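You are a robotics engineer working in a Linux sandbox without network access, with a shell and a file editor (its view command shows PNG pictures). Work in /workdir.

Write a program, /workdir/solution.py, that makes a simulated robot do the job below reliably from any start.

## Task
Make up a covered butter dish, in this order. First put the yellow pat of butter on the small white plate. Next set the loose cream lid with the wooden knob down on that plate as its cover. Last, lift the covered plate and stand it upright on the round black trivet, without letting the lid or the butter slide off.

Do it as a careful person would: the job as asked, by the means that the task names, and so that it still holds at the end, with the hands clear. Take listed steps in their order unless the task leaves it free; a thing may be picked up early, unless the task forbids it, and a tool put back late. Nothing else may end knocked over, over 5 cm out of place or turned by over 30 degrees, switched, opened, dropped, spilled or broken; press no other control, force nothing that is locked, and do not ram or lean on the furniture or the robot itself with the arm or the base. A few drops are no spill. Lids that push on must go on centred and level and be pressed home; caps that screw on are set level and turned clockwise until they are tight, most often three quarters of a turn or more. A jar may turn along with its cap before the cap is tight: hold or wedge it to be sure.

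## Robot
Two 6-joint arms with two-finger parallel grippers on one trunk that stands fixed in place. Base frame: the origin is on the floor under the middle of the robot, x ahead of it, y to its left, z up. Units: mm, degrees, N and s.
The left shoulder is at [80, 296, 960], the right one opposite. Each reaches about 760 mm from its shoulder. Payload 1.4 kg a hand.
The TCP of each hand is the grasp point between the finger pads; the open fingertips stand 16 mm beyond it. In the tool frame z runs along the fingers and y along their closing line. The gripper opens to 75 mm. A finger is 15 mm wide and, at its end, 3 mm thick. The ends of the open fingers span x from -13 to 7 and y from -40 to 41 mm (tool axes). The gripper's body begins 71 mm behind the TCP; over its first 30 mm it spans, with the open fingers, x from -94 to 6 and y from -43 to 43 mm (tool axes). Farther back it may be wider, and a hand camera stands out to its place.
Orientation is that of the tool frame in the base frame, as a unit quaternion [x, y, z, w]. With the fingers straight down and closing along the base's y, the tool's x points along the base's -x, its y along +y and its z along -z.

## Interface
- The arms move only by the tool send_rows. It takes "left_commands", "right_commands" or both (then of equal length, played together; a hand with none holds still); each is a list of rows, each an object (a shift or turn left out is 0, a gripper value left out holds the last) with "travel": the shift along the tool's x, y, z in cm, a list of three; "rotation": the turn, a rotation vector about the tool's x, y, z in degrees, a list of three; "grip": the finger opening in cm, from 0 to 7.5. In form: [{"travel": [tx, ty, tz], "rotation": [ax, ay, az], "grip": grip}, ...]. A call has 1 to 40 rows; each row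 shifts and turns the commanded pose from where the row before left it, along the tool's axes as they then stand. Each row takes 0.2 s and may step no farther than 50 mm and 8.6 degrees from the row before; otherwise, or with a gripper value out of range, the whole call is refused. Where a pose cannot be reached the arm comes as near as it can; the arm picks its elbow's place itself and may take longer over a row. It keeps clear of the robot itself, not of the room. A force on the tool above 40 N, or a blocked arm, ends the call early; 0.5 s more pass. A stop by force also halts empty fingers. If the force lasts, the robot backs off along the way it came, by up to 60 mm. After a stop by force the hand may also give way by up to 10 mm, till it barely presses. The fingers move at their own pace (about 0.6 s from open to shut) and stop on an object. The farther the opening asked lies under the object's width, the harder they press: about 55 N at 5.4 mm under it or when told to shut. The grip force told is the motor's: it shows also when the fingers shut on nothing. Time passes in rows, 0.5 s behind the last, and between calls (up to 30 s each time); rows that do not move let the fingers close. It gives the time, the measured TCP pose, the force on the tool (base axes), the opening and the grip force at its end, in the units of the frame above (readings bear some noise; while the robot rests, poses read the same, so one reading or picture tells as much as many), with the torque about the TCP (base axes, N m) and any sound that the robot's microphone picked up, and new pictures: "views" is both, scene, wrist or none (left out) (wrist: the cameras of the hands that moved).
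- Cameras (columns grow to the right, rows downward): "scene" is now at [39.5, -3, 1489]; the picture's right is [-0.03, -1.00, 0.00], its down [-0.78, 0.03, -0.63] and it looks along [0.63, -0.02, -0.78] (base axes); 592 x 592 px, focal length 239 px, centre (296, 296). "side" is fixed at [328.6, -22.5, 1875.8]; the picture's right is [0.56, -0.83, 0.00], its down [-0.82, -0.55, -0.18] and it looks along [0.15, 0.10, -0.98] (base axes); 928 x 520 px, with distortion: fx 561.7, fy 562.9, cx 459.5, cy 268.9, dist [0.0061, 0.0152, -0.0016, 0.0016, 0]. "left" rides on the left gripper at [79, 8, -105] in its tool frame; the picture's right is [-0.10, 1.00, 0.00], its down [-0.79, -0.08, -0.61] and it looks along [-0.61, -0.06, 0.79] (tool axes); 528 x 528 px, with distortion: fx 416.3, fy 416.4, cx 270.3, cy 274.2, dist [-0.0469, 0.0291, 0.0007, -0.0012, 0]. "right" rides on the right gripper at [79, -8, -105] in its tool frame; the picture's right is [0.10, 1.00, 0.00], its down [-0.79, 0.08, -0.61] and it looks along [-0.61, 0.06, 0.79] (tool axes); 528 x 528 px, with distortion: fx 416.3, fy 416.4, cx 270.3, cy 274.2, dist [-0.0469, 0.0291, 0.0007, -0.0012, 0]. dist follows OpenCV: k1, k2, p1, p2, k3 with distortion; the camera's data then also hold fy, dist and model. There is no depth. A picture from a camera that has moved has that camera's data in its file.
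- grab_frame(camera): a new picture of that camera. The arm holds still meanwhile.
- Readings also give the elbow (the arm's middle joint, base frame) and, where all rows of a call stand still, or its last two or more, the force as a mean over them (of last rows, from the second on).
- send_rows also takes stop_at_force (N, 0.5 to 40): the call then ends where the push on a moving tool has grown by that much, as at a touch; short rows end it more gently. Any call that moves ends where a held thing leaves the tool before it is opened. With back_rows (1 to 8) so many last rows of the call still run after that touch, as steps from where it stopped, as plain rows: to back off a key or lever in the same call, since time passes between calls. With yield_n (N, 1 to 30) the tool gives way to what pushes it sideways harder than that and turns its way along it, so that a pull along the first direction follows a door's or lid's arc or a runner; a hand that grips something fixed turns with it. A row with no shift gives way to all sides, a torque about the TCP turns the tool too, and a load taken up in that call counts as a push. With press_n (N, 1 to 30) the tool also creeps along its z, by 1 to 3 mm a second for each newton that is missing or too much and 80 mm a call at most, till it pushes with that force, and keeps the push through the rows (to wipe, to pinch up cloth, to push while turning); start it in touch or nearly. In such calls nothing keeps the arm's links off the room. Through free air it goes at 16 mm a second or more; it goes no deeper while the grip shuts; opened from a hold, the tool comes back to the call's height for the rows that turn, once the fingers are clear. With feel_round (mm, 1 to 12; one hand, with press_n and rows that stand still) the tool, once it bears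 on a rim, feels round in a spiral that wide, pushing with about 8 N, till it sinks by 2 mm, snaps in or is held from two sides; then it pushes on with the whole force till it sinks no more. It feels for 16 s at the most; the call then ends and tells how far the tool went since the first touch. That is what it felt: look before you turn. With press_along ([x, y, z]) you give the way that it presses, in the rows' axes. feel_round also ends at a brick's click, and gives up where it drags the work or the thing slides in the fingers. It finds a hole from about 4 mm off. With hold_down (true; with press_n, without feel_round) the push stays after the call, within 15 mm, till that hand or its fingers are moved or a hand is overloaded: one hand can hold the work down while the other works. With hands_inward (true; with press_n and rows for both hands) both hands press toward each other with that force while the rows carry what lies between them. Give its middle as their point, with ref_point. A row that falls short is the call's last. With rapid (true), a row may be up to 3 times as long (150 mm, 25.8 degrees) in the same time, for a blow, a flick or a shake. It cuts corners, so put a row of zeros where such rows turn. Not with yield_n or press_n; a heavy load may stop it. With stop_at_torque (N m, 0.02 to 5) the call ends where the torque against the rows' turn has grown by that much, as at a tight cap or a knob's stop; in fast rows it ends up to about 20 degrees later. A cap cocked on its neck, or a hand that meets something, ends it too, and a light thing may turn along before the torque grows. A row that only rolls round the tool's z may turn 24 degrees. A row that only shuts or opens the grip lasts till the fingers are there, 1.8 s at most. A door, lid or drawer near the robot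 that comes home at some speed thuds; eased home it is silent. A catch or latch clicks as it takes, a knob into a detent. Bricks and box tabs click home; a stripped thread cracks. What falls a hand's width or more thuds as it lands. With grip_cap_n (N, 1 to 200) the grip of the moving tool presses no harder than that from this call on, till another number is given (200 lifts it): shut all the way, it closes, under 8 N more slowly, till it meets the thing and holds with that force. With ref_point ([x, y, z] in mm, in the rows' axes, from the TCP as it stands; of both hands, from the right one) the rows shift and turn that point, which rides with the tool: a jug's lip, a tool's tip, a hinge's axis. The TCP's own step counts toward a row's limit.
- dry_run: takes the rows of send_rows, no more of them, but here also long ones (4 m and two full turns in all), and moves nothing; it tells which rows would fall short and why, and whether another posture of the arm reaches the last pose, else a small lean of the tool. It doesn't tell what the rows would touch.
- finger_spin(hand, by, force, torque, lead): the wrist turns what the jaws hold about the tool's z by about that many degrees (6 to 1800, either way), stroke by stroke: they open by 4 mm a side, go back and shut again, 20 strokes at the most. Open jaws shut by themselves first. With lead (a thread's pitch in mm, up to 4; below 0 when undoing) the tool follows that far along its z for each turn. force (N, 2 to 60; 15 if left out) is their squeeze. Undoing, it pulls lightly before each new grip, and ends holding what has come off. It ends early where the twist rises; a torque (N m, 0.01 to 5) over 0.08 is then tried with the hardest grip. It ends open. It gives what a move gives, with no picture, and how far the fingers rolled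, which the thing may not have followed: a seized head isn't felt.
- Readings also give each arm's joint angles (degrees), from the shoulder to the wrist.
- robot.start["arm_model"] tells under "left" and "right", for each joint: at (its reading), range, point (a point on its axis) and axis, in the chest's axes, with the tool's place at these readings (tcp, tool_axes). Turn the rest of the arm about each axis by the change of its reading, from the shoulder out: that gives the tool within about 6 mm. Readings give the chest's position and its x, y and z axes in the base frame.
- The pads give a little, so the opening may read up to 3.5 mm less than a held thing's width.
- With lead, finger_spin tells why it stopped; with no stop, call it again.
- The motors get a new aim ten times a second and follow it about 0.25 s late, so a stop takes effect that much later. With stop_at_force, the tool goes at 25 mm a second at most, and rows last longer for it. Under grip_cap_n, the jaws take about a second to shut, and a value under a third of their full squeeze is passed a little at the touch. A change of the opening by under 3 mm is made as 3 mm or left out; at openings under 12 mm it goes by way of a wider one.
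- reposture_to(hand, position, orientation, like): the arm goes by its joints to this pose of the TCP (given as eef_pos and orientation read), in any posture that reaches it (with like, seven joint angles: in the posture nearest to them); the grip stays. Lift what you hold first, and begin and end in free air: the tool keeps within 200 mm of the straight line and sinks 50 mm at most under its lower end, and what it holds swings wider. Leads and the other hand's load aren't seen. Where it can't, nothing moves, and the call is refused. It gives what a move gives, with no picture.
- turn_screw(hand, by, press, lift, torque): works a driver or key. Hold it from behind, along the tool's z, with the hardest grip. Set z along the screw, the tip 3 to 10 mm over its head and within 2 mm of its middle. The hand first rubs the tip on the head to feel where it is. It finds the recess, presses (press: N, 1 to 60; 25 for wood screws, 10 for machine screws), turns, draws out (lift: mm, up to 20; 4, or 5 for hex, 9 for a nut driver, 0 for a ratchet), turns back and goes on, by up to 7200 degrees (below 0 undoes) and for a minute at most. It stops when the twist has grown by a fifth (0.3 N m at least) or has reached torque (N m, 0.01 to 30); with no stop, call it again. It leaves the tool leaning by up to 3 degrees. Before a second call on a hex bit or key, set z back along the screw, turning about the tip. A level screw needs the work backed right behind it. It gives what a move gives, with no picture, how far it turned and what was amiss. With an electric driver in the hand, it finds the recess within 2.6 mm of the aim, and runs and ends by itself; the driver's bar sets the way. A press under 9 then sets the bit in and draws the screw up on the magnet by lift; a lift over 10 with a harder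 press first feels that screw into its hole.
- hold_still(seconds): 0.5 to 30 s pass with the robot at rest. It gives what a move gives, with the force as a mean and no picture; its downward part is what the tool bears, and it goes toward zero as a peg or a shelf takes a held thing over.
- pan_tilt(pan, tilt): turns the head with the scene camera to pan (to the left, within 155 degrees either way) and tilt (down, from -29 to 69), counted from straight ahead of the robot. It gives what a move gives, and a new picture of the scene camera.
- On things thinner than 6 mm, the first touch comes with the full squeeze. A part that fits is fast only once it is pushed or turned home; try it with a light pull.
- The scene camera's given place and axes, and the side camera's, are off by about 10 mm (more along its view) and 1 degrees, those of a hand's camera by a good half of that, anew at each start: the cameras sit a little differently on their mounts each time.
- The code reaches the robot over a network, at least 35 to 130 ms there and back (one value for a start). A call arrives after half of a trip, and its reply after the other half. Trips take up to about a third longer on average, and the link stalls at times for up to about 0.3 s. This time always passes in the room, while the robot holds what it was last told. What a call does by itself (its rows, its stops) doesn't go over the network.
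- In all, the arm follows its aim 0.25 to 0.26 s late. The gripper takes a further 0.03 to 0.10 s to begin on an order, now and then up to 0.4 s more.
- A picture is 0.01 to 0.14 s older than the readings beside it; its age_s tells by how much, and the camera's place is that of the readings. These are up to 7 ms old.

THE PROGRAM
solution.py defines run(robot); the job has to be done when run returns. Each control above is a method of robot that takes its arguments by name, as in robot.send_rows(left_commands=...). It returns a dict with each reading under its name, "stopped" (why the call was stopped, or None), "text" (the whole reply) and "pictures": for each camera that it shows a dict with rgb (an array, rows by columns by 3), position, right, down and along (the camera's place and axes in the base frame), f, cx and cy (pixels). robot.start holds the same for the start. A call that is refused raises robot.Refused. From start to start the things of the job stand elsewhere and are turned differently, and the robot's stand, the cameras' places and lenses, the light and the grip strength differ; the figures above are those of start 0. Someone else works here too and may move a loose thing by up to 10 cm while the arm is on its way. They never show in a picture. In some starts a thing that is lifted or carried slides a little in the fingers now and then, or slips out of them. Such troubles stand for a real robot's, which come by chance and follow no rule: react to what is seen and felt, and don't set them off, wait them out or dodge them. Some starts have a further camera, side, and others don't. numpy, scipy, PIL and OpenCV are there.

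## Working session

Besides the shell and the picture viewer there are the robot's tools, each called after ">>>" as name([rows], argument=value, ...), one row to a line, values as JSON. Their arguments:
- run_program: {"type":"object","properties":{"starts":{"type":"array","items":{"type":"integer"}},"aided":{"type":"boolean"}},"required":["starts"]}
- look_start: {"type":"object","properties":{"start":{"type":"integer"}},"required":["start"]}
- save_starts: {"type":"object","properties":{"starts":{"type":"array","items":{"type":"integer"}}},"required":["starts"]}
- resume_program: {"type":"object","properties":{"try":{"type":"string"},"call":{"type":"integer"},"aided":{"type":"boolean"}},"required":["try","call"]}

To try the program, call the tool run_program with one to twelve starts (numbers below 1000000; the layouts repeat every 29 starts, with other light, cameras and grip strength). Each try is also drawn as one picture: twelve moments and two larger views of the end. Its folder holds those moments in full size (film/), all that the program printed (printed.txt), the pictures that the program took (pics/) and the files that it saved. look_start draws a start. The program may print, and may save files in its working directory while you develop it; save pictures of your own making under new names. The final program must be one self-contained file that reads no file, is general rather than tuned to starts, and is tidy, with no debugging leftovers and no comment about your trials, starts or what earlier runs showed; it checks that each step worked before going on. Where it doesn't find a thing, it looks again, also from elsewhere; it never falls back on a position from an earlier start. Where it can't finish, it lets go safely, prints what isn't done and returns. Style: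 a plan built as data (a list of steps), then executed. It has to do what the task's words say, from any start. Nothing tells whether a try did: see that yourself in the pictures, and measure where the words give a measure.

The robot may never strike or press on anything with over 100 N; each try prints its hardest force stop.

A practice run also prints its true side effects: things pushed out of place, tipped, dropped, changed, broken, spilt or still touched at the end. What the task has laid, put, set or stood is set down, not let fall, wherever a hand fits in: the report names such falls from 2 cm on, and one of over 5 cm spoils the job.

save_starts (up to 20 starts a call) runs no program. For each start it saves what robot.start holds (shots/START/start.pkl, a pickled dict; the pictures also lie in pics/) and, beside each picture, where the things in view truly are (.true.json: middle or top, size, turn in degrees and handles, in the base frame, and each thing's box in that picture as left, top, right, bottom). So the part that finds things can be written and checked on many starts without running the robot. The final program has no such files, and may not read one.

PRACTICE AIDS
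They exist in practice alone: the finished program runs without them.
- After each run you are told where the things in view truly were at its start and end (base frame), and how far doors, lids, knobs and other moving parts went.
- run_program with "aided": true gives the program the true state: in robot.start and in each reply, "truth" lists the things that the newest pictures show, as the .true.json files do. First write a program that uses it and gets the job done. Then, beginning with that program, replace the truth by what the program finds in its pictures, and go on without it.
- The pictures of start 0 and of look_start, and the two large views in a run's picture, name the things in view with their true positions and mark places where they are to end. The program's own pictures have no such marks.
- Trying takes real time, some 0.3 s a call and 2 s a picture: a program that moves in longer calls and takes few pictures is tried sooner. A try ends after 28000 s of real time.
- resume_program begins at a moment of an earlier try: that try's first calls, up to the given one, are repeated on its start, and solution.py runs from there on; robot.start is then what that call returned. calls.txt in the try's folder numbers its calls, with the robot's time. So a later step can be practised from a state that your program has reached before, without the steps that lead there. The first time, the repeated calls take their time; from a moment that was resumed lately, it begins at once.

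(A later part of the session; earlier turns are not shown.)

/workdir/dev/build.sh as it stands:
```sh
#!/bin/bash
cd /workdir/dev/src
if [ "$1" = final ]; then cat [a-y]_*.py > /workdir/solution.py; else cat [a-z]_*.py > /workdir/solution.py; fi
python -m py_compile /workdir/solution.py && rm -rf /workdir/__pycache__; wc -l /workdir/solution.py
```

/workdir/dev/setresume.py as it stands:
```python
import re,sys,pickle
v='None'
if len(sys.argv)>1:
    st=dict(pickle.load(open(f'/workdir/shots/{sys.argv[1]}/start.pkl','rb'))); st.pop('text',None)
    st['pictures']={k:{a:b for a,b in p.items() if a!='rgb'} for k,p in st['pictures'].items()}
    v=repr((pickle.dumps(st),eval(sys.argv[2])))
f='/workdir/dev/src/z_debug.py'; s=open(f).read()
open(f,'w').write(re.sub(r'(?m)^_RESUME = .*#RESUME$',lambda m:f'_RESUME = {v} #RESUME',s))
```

```bash
cd /workdir/dev; sed -n 261,520p src/f_job.py
```

```text
                balls = BODY if touched else np.r_[BODY, TIPS]
                x, y, z = (tool.apply(balls[:, :3]) - self.chart.pose(name).p).T
                radius, height = EXTENTS[name]
                gaps.append(np.min(np.maximum(np.hypot(x, y) - radius, z - height) - balls[:, 3]))
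        return min(gaps)

    def graze(self, tool, step):
        """The cost of the plate's rim being in the way of the fingertips, or of the camera's sight of them."""
        if step.thing == 'plate':
            return 0
        tips = [7, 0, 16] + np.outer((-1, 1, 0), [0, step.stations[0] / 2 + 3, 0])
        lines = np.linspace(tips, tips + [[0, 0, -50], [0, 0, -50], [72, 0, -121]], 25)
        points = (self.chart.pose('plate').inverse() @ tool).apply(lines)
        depth = np.max(np.interp(norm(points[..., :2]), *BOWL) - points[..., 2])
        return np.inf if depth > 8 else max(depth, 0) ** 2

    def strain(self, arm, step, tool):
        """The cost of working at a pose; it is infinite where the arm cannot."""
        margin = min(map(arm.margin, (tool, tool.raised(step.height))))
        clearance = self.clearance(tool, step)
        if margin < 3 or clearance < 0:
            return np.inf
        return 0.012 * max(40 - margin, 0) ** 2 + 0.1 * max(18 - clearance, 0) ** 2

    def landing(self, arm, step, hold):
        """The cost and the tool pose for setting a held thing down."""
        point = self.site(step)
        bearing = arm.kinematics.bearing(point)
        out, best = toward(bearing), (np.inf, None)
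        for share, skew in product((0, .5, 1), (0, -15, 15, -30, 30, -45, 45)):
            short, lean = share * np.array(step.leeway)
            R = turn(lean * np.cross(out, UP)) @ turn((bearing + skew - heading(hold.R[2])) * UP)
            tool, cost = Pose(point - short * out, R) @ hold.inverse(), 12 * share + 0.15 * abs(skew)
            if cost < best[0]:
                best = cheapest([best, (cost + self.strain(arm, step, tool), tool)])
        return best

    def grasp(self, step, arms):
        """The arm and the tool pose that best serve both taking the thing and setting it down."""
        pose, best = self.chart.pose(step.thing), (np.inf, None, None)
        yaw = heading((pose.tipping().inverse() @ pose).R[:, 0])
        for arm in arms:
            for cost, grip in step.grips(yaw, arm.kinematics.bearing(pose.p), SIDES[arm.name]):
                tool = pose.tipping() @ grip
                cost += self.strain(arm, step, tool) + self.graze(tool, step)
                cost += 0.1 * norm(tool.minus(arm.pose)[3:]) if len(arms) == 1 else 25 * self.tries[arm]
                if cost < best[0] and arm.margin(tool.backed(45)) > 0:
                    cost += self.landing(arm, step, tool.inverse() @ pose)[0]
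                    best = cheapest([best, (cost, arm, tool)])
        if best[1] is None:
            raise Setback(f'no arm can reach far enough to {step.words}')
        return best[1:]

    # Handling

    def lookout(self, arm, tool):
        """A pose over and short of a grip, from which the hand camera sees the thing."""
        poses = [tool.backed(back).raised(up) for back, up in ((110, 15), (90, 25), (70, 35), (50, 45), (45, 20))]
        poses = [pose.raised(max(self.chart.counter + arm.CRUISE - pose.p[2], 0)) for pose in poses]
        return next((pose for pose in poses if arm.margin(pose) > 3), poses[-1])

    def approach(self, arm, step, tool):
        """Bring the open fingers round a thing by eye; false where it has been moved meanwhile."""
        first = self.chart.pose(step.thing)

        def goal():
            pose = self.chart.pose(step.thing)
            yaw = (heading(pose.R[:, 0]) - heading(first.R[:, 0]) + 45) % 90 - 45
            return Pose(pose.p, turn(yaw * UP) @ first.R) @ first.inverse() @ tool

        for back, opening in step.stations.items():
            far = back == max(step.stations)
            if abs(opening - arm.opening) > 3:
                arm.grip(opening)
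            arm.settle(goal().backed(back + 7), 5, 25 if far else 8, tries=1 if far else 2)
            arm.settle(goal().backed(back), 5 if far else 2, 12 if far else 5, tries=4)
            self.watch(arm, step.thing)
            if norm(goal().backed(back).p - arm.pose.p) > (18 if back > 20 else 7):
                return False
        arm.settle(goal(), 2.5, 5, tries=3)
        return norm(goal().p - arm.pose.p) < 5

    def take(self, step):
        """Grip the step's thing, and check by the opening that it is between the fingers."""
        arm, tool = self.grasp(step, self.arms)
        self.tries[arm] += 1
        if step.onto:
            self.post_watcher(self.other(arm), step)
        arm.grip(max(40, *step.stations.values()))
        if step.onto and step.scout:
            arm.move(self.lookout(arm, self.landing(arm, step, tool.inverse() @ self.chart.pose(step.thing))[1]))
            self.sight(arm, arm.look(), step.onto, moved=False)
        for _ in range(4):
            arm.move(self.lookout(arm, tool))
            before = self.chart.pose(step.thing)
            self.watch(arm, step.thing)
            tool = self.grasp(step, [arm])[1]
            if apart(before, self.chart.pose(step.thing)) < 30:
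                if self.approach(arm, step, tool):
                    break
                arm.move(arm.pose.backed(30), 12)
                tool = self.grasp(step, [arm])[1]
        else:
            raise Setback(f'cannot bring the fingers round the {step.thing}')
        seat = arm.pose.inverse() @ self.chart.pose(step.thing)
        self.cargo = Cargo(arm, step, arm.pose, seat, seat, self.riders(step.thing))
        for name in (step.thing, *self.cargo.riders):
            self.chart.forget(name)
        arm.grip(0, step.squeeze)
        if not self.cargo.gripped:
            raise Setback(f'the fingers missed the {step.thing}')
        arm.load = step.mass, self.cargo.hold.p
        self.tries.clear()

    def level(self, goal):
        """The lowest level at which the cargo and the hand pass clear of everything on the way to a goal."""
        cargo = self.cargo
        arm, step = cargo.arm, cargo.step
        way = [arm.between(arm.pose, goal, share) for share in np.linspace(0, 1, 12)]
        levels = max(self.chart.counter + step.height, cargo.origin[2] + 15) + np.arange(0, 32, 8)
        for level in levels:
            tools = [cargo.aloft(tool, level) for tool in way]
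            if all(self.clearance(tool, step) > 14 and arm.margin(tool) > 0 for tool in tools):
                return level
        return levels[0]

    def carry(self):
        """Bring the cargo over its place by eye, and set it down."""
        cargo = self.cargo
        arm, step = cargo.arm, cargo.step

        def landing():
            tool = self.landing(arm, step, cargo.hold)[1]
            if tool is None:
                raise Setback(f'the place for the {step.thing} is out of reach')
            return tool

        level = self.level(landing())
        for _ in range(16):
            arm.settle(cargo.aloft(arm.pose, level), 5, step.pace / 2, tries=3)
            seen = self.watch_cargo()
            goal = cargo.aloft(landing(), level)
            left = apart(goal, arm.pose)
            if left < 8:
                break
            arm.move(cargo.aloft(arm.between(arm.pose, goal, 1 / np.ceil(left / step.stride)), level), step.pace)
        if not seen and step.onto not in self.doubted:
            self.doubted.add(step.onto)
            raise Setback(f'the {step.onto} is not where it was')
        arm.settle(landing().raised(11), 2.5, 6)
        self.watch_cargo()
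        if apart(landing(), arm.pose) > 15:
            raise Setback(f'the {step.onto} has been moved')
        arm.set_down(landing())

    def release(self):
        """Open the fingers, draw them off and see where the thing stands."""
        cargo = self.cargo
        arm, step, pose, tool = cargo.arm, cargo.step, cargo.pose, cargo.arm.pose
        arm.load = arm.EMPTY
        arm.grip(min(arm.opening + 16, step.stations[0]))
        self.cargo = None
        self.chart.put(step.thing, pose, 5)
        for name, seat in cargo.riders.items():
            self.chart.put(name, pose @ seat, 5)
        arm.settle(tool, 3, 8, tries=3)
        arm.move(tool.backed(35), 8)
        arm.move(self.lookout(arm, tool), 20)
        view = arm.look()
        for name in filter(None, (step.thing, step.onto)):
            self.sight(arm, view, name, moved=False)

    def recover(self):
        """After a setback: put down what is still held, and let go."""
        cargo = self.cargo
        if not cargo:
            return
        arm, pace, cargo.hold = cargo.arm, cargo.step.pace, cargo.seat
        try:
            arm.send([{}] * 6)
            if cargo.gripped:
                tool = self.refuge()
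                if apart(arm.pose, tool) > 10:
                    level = self.level(tool)
                    arm.settle(cargo.aloft(arm.pose, level), 4, pace / 2, tries=2)
                    arm.move(cargo.aloft(tool, level), pace)
                arm.set_down(tool)
        finally:
            self.release()

    # The course of the job

    def undone(self, plan):
        """The steps still to do. None is redone for a trifle once it was done twice, or a later one is done."""
        left, later = [], False
        for step in reversed(plan):
            grace = 6 * (later or self.done[step.words] > 1)
            if (self.chart.gap(step.thing, step.onto) < step.within + grace
                    and self.chart.pose(step.thing).tilt() < step.slant + grace):
                later = True
            else:
                left.insert(0, step)
        return left

    def detours(self, name, arms):
        """A step that sets a thing aside near the given arms, unless it is there already."""
        spot = self.free_spot(name, arms)
        return [STEPS[name].aside(spot)] if norm(spot - self.chart[name]) > 40 else []

    def prepare(self, step):
        """The step, or what has to come first: levelling or clearing the plate, or bringing a thing within reach."""
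        gap = self.chart.gap('lid', 'plate')
        if self.chart.pose('plate').tilt() > STEPS['plate'].slant:
            options = []
        elif step.thing == 'butter' and gap < OVER_PLATE or step.thing == 'lid' and gap < OVER_BUTTER:
            arm = self.nearer(self.chart.pose('lid').p)
            options = self.detours('lid', [arm]) + self.detours('lid', [self.other(arm)])
        else:
            options = [step] + self.detours(step.thing, self.arms)
        for option in options + self.detours('plate', self.arms):
            try:
                self.grasp(option, self.arms)
                return option
            except Setback:
                continue
        raise Setback(f'no arm can reach far enough to {step.words}')

    def execute(self, plan, rounds=22):
        """Look, do the first step that is not yet done, and look again."""
        left = plan
        for spare_rounds in reversed(range(rounds)):
            try:
                self.recover()
                self.survey()
                left = self.undone(plan)
                if not left or spare_rounds < 2 or any(arm.knocks > 1 for arm in self.arms):
                    break
                step = self.prepare(left[0])
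                self.take(step)
                self.covered = self.covered or step is STEPS['lid']
                self.carry()
                self.release()
                self.done[step.words] += 1
            except (Setback, self.robot.Refused) as setback:
                print('Setback:', setback)
        print('Not done: ' + '; '.join(step.words for step in left) if left else 'The covered dish is on the trivet.')


def run(robot):
    Job(robot).execute(PLAN)
```

```bash
cd /workdir/dev; time (xargs -P2 -L1 python toy.py < toys.txt) 2>&1 | tail -70
```

```text
The covered dish is on the trivet.
1 {'move_butter': (60, -60, 200)} calls 138 ['moved butter', 'butter fell -2', 'lid fell -4', 'plate fell -10'] gaps [1, 3, 5] held False
The covered dish is on the trivet.
2 {'move_plate': (50, 70, 200)} calls 138 ['moved plate', 'butter fell -5', 'lid fell -2', 'plate fell -6'] gaps [7, 3, 3] held False
The covered dish is on the trivet.
4 {'move_trivet': (-40, 80, 250)} calls 141 ['butter fell -3', 'lid fell -4', 'moved trivet', 'plate fell -6'] gaps [2, 2, 4] held False
The covered dish is on the trivet.
3 {'move_lid': (-60, 60, 150)} calls 144 ['butter fell -3', 'moved lid', 'lid fell -0', 'plate fell -8'] gaps [2, 2, 5] held False
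Setback: the right arm was stopped: left the tool
The covered dish is on the trivet.
6 {'slip_butter': 60} calls 164 ['butter fell 34', 'butter fell 1', 'lid fell -4', 'plate fell -10'] gaps [1, 2, 5] held False
Setback: the left arm was stopped: left the tool
The covered dish is on the trivet.
7 {'slip_lid': 90} calls 166 ['butter fell -2', 'lid fell 43', 'lid fell -4', 'plate fell -8'] gaps [1, 3, 6] held False
Setback: the right arm was stopped: left the tool
The covered dish is on the trivet.
9 {'slip_plate': 230} calls 130 ['butter fell -2', 'lid fell -7', 'plate fell 8'] gaps [2, 5, 3] held False
Setback: the right arm was stopped: left the tool
The covered dish is on the trivet.
8 {'slip_plate': 120} calls 165 ['butter fell -2', 'lid fell -5', 'plate fell 35', 'plate fell -10'] gaps [1, 5, 6] held False
The covered dish is on the trivet.
11 {'slide_butter': 50, 'slide_lid': 50, 'slide_plate': 50} calls 131 ['slid', 'butter fell -2', 'slid', 'lid fell -6', 'slid', 'plate fell -14'] gaps [1, 4, 5] held False
Setback: the right arm was stopped: left the tool
The covered dish is on the trivet.
10 {'slip_lid': 150} calls 213 ['butter fell -2', 'lid fell 32', 'lid fell -4', 'lid fell -3', 'plate fell -7'] gaps [2, 3, 8] held False
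The covered dish is on the trivet.
13 {'move_plate': (40, -50, 60)} calls 139 ['moved plate', 'butter fell -1', 'lid fell -4', 'plate fell -11'] gaps [1, 3, 7] held False
The covered dish is on the trivet.
12 {'move_trivet': (30, -70, 90)} calls 184 ['butter fell -2', 'lid fell -2', 'moved trivet', 'plate fell 8', 'plate fell -14'] gaps [1, 2, 4] held False
real	2m17.782s
user	4m28.496s
sys	0m3.237s
```

```bash
cd /workdir/dev; python setdrops.py; python setresume.py; ./build.sh; cat src/z_debug.py
```

```text
1455 /workdir/solution.py


# ---- development harness
import builtins, pickle, time, traceback
_OUT = open('out.txt', 'w')
_LOG = []
_T = {}
np.set_printoptions(precision=1, suppress=True, linewidth=200)
def _p(*a): builtins.print(*a, file=_OUT, flush=True)
def _truth(name):
    try:
        if name == 'butter': return np.array(_T['butter pat']['centre']) - [0, 0, 11]
        if name == 'trivet':
            t = _T['trivet']; return np.array(t['top']) - [0, 0, 18] if 'top' in t else np.array(t['centre']) - [0, 0, 9]
        t = _T['side plate' if name == 'plate' else name]
        return np.array(t['centre']) - [0, 0, 10 if name == 'plate' else 22]
    except KeyError: return None
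class _Robot:
    def __init__(s, r): s._r, s.start, s.Refused, s.n, s.pic = r, r.start, r.Refused, 0, None
    def __getattr__(s, k):
        def f(**kw):
            rep = getattr(s._r, k)(**kw); s.n += 1
            d = {a: b for a, b in dict(rep).items() if a != 'text'}
            _LOG.append(('call', s.n, k, kw, d))
            if rep.get('truth') and rep.get('pictures'):
                _T.clear(); _T.update({x['name']: x for x in rep['truth']})
            odd = [(a, b) for a, b in d.items() if 'reach' in a or 'sound' in a or (a == 'stopped' and b)]
            if odd: _p(s.n, '   !!', odd)
            s.last = rep if 'left_eef_pos' in rep else getattr(s, 'last', None)
            return rep
        return f
def _wrap(cls, name):
    def deco(fn):
        orig = getattr(cls, name)
        setattr(cls, name, lambda self, *a, **k: fn(orig, self, *a, **k))
    return deco
@_wrap(Arm, 'move')
def _(orig, self, goal, *a, **k):
    d = goal.p - self.pose.p
    try: orig(self, goal, *a, **k)
    finally:
        r = _R.last; h = self.name; Z = turn(-self.kinematics.bearing(goal.p) * UP); e = self.pose.minus(goal)
        _p(_R.n, ' move', h[0], goal.p.round().astype(int), 'by', (Z @ d).round().astype(int), 'err', Z @ e[:3], f'{norm(e[3:]):.1f}', 'F', Z @ r[h + '_ft_force'], 'w', self.opening, f'm{self.margin(goal):.0f}')
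@_wrap(Arm, 'grip')
def _(orig, self, *a, **k):
    orig(self, *a, **k); _p(_R.n, ' grip', a, self.opening, _R.last[self.name + '_gripper_force'], 't', _R.last['time_s'])
def _name(shape): return [n for n in SHAPES if SHAPES[n][0] is shape[0]][0]
@_wrap(View, 'search')
def _(orig, self, shape, seeds, spread, *a, **k):
    fits = orig(self, shape, seeds, spread, *a, **k); name = _name(shape)
    _LOG.append(('search', _R.n, name, tuple(self.pose), [(tuple(f.pose), f.score) for f in fits[:3]], np.packbits(self.hidden), [tuple(x) for x in seeds], spread, [p.cloud for p in shape]))
    t = _truth(name); f = fits[0]
    _p(_R.n, '   fit', name, len(seeds), f'{f.score:.2f}', '' if self.coloured_like(shape, f.pose) else 'COLOUR ' + ' '.join(str((100 * np.r_[self.tint(p, f.pose)]).round().astype(int)) for p in shape), f.pose.p, f'tilt {f.pose.tilt():.1f}', '' if t is None else f'-true {f.pose.p - t}')
    return fits
@_wrap(Chart, 'note')
def _(orig, self, eye, name, fit):
    before = self.pose(name).p if name in self else None
    orig(self, eye, name, fit); t = _truth(name)
    _p(_R.n, '   note', name, f'{fit.score:.2f}', self.pose(name).p, 'ASKEW' if name in self.askew else '', '' if before is None else f'inn {fit.pose.p - before} {fit.pose.tilt():.1f}', '' if t is None else f'-true {self.pose(name).p - t}', 'err', self[eye.name])
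@_wrap(Chart, 'note_held')
def _(orig, self, eye, arm, name, expected, fit):
    a = arm.pose.p; orig(self, eye, arm, name, expected, fit)
    _p(_R.n, '   held', f'{fit.score:.2f}', 'inn', fit.pose.p - expected.p, 'shift', arm.pose.p - a)
for _n in ('take', 'carry', 'release', 'survey'):
    def _mk(n):
        @_wrap(Job, n)
        def _(orig, self, *a, **k):
            _p(_R.n, '==', n, [getattr(x, 'words', '') for x in a]); return orig(self, *a, **k)
    _mk(_n)
@_wrap(Job, 'grasp')
def _(orig, self, step, arms, *a, **k):
    t = time.process_time(); out = orig(self, step, arms, *a, **k); arm, tool = out[:2]
    _p(_R.n, '  grasp', arm.name, tool.p, f'lean {180 - tool.tilt():.0f} skew {wrap(heading(tool.R[:, 2]) - arm.kinematics.bearing(tool.p)):.0f} m{arm.margin(tool):.0f} clear {self.clearance(tool, step):.0f} graze {self.graze(tool, step):.0f} cpu {time.process_time() - t:.1f}')
    return out
@_wrap(Job, 'watch_cargo')
def _(orig, self, *a, **k):
    out = orig(self, *a, **k); c = self.cargo; t = _truth(c.step.thing); tt = _T.get({'plate': 'side plate'}.get(c.step.thing, c.step.thing), {}).get('tilt')
    _p(_R.n, '   hold', c.hold.p, 'up', c.hold.R[:, 2] * 57.3, 'at', c.pose.p, f'tilt {c.pose.tilt():.1f} ({tt})', '' if t is None else f'-true {c.pose.p - t}', out)
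    return out
_DROPS = {}
_DROPS = {} #DROPS
@_wrap(Job, 'carry')
def _(orig, self):
    key = [tuple(int(x) for x in (t.get('top') or t['centre'])[:2]) for t in self.robot.start.get('truth') or [] if t['name'] == 'trivet']
    c = self.cargo; thing, dist = _DROPS.get(key[0] if key else None, (None, 0))
    if thing != c.step.thing or not c.step.onto: return orig(self)
    arm = c.arm
    def move(goal, *a, **k):
        far = lambda tool: norm(((tool @ c.hold).p - self.site(c.step))[:2])
        if far(goal) > dist: return Arm.move(arm, goal, *a, **k)
        del _DROPS[key[0]]
        Arm.move(arm, next(p for p in (arm.between(arm.pose, goal, s) for s in np.linspace(0, 1, 50)) if far(p) <= dist), *a, **k)
        arm.grip(min(arm.opening + 24, 75)); raise Setback('HARNESS let go')
    arm.move = move
    try: orig(self)
    finally: del arm.move
_RESUME = None #RESUME
_run = run
def print(*a): _p('PRINT', *a); builtins.print(*a)
def run(robot):
    global _R
    _R = _Robot(robot)
    if robot.start['time_s'] > 10:
        _R.start = pickle.loads(_RESUME[0]); init = Job.__init__
        def again(self, r):
            init(self, r); rep = r.hold_still(seconds=0.5); self.covered = True
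            for arm in self.arms: arm.read(rep)
            for k, (home, now) in _RESUME[1].items(): self.homes[k] = np.array(home, float); self.chart.put(k, upright([*now, 910]), 20)
        Job.__init__ = again
    try: _run(_R)
    except Exception: _p(traceback.format_exc()); builtins.print('EXC', traceback.format_exc().splitlines()[-1])
    finally: pickle.dump({'start': robot.start, 'log': _LOG}, open('log.pkl', 'wb'))
```

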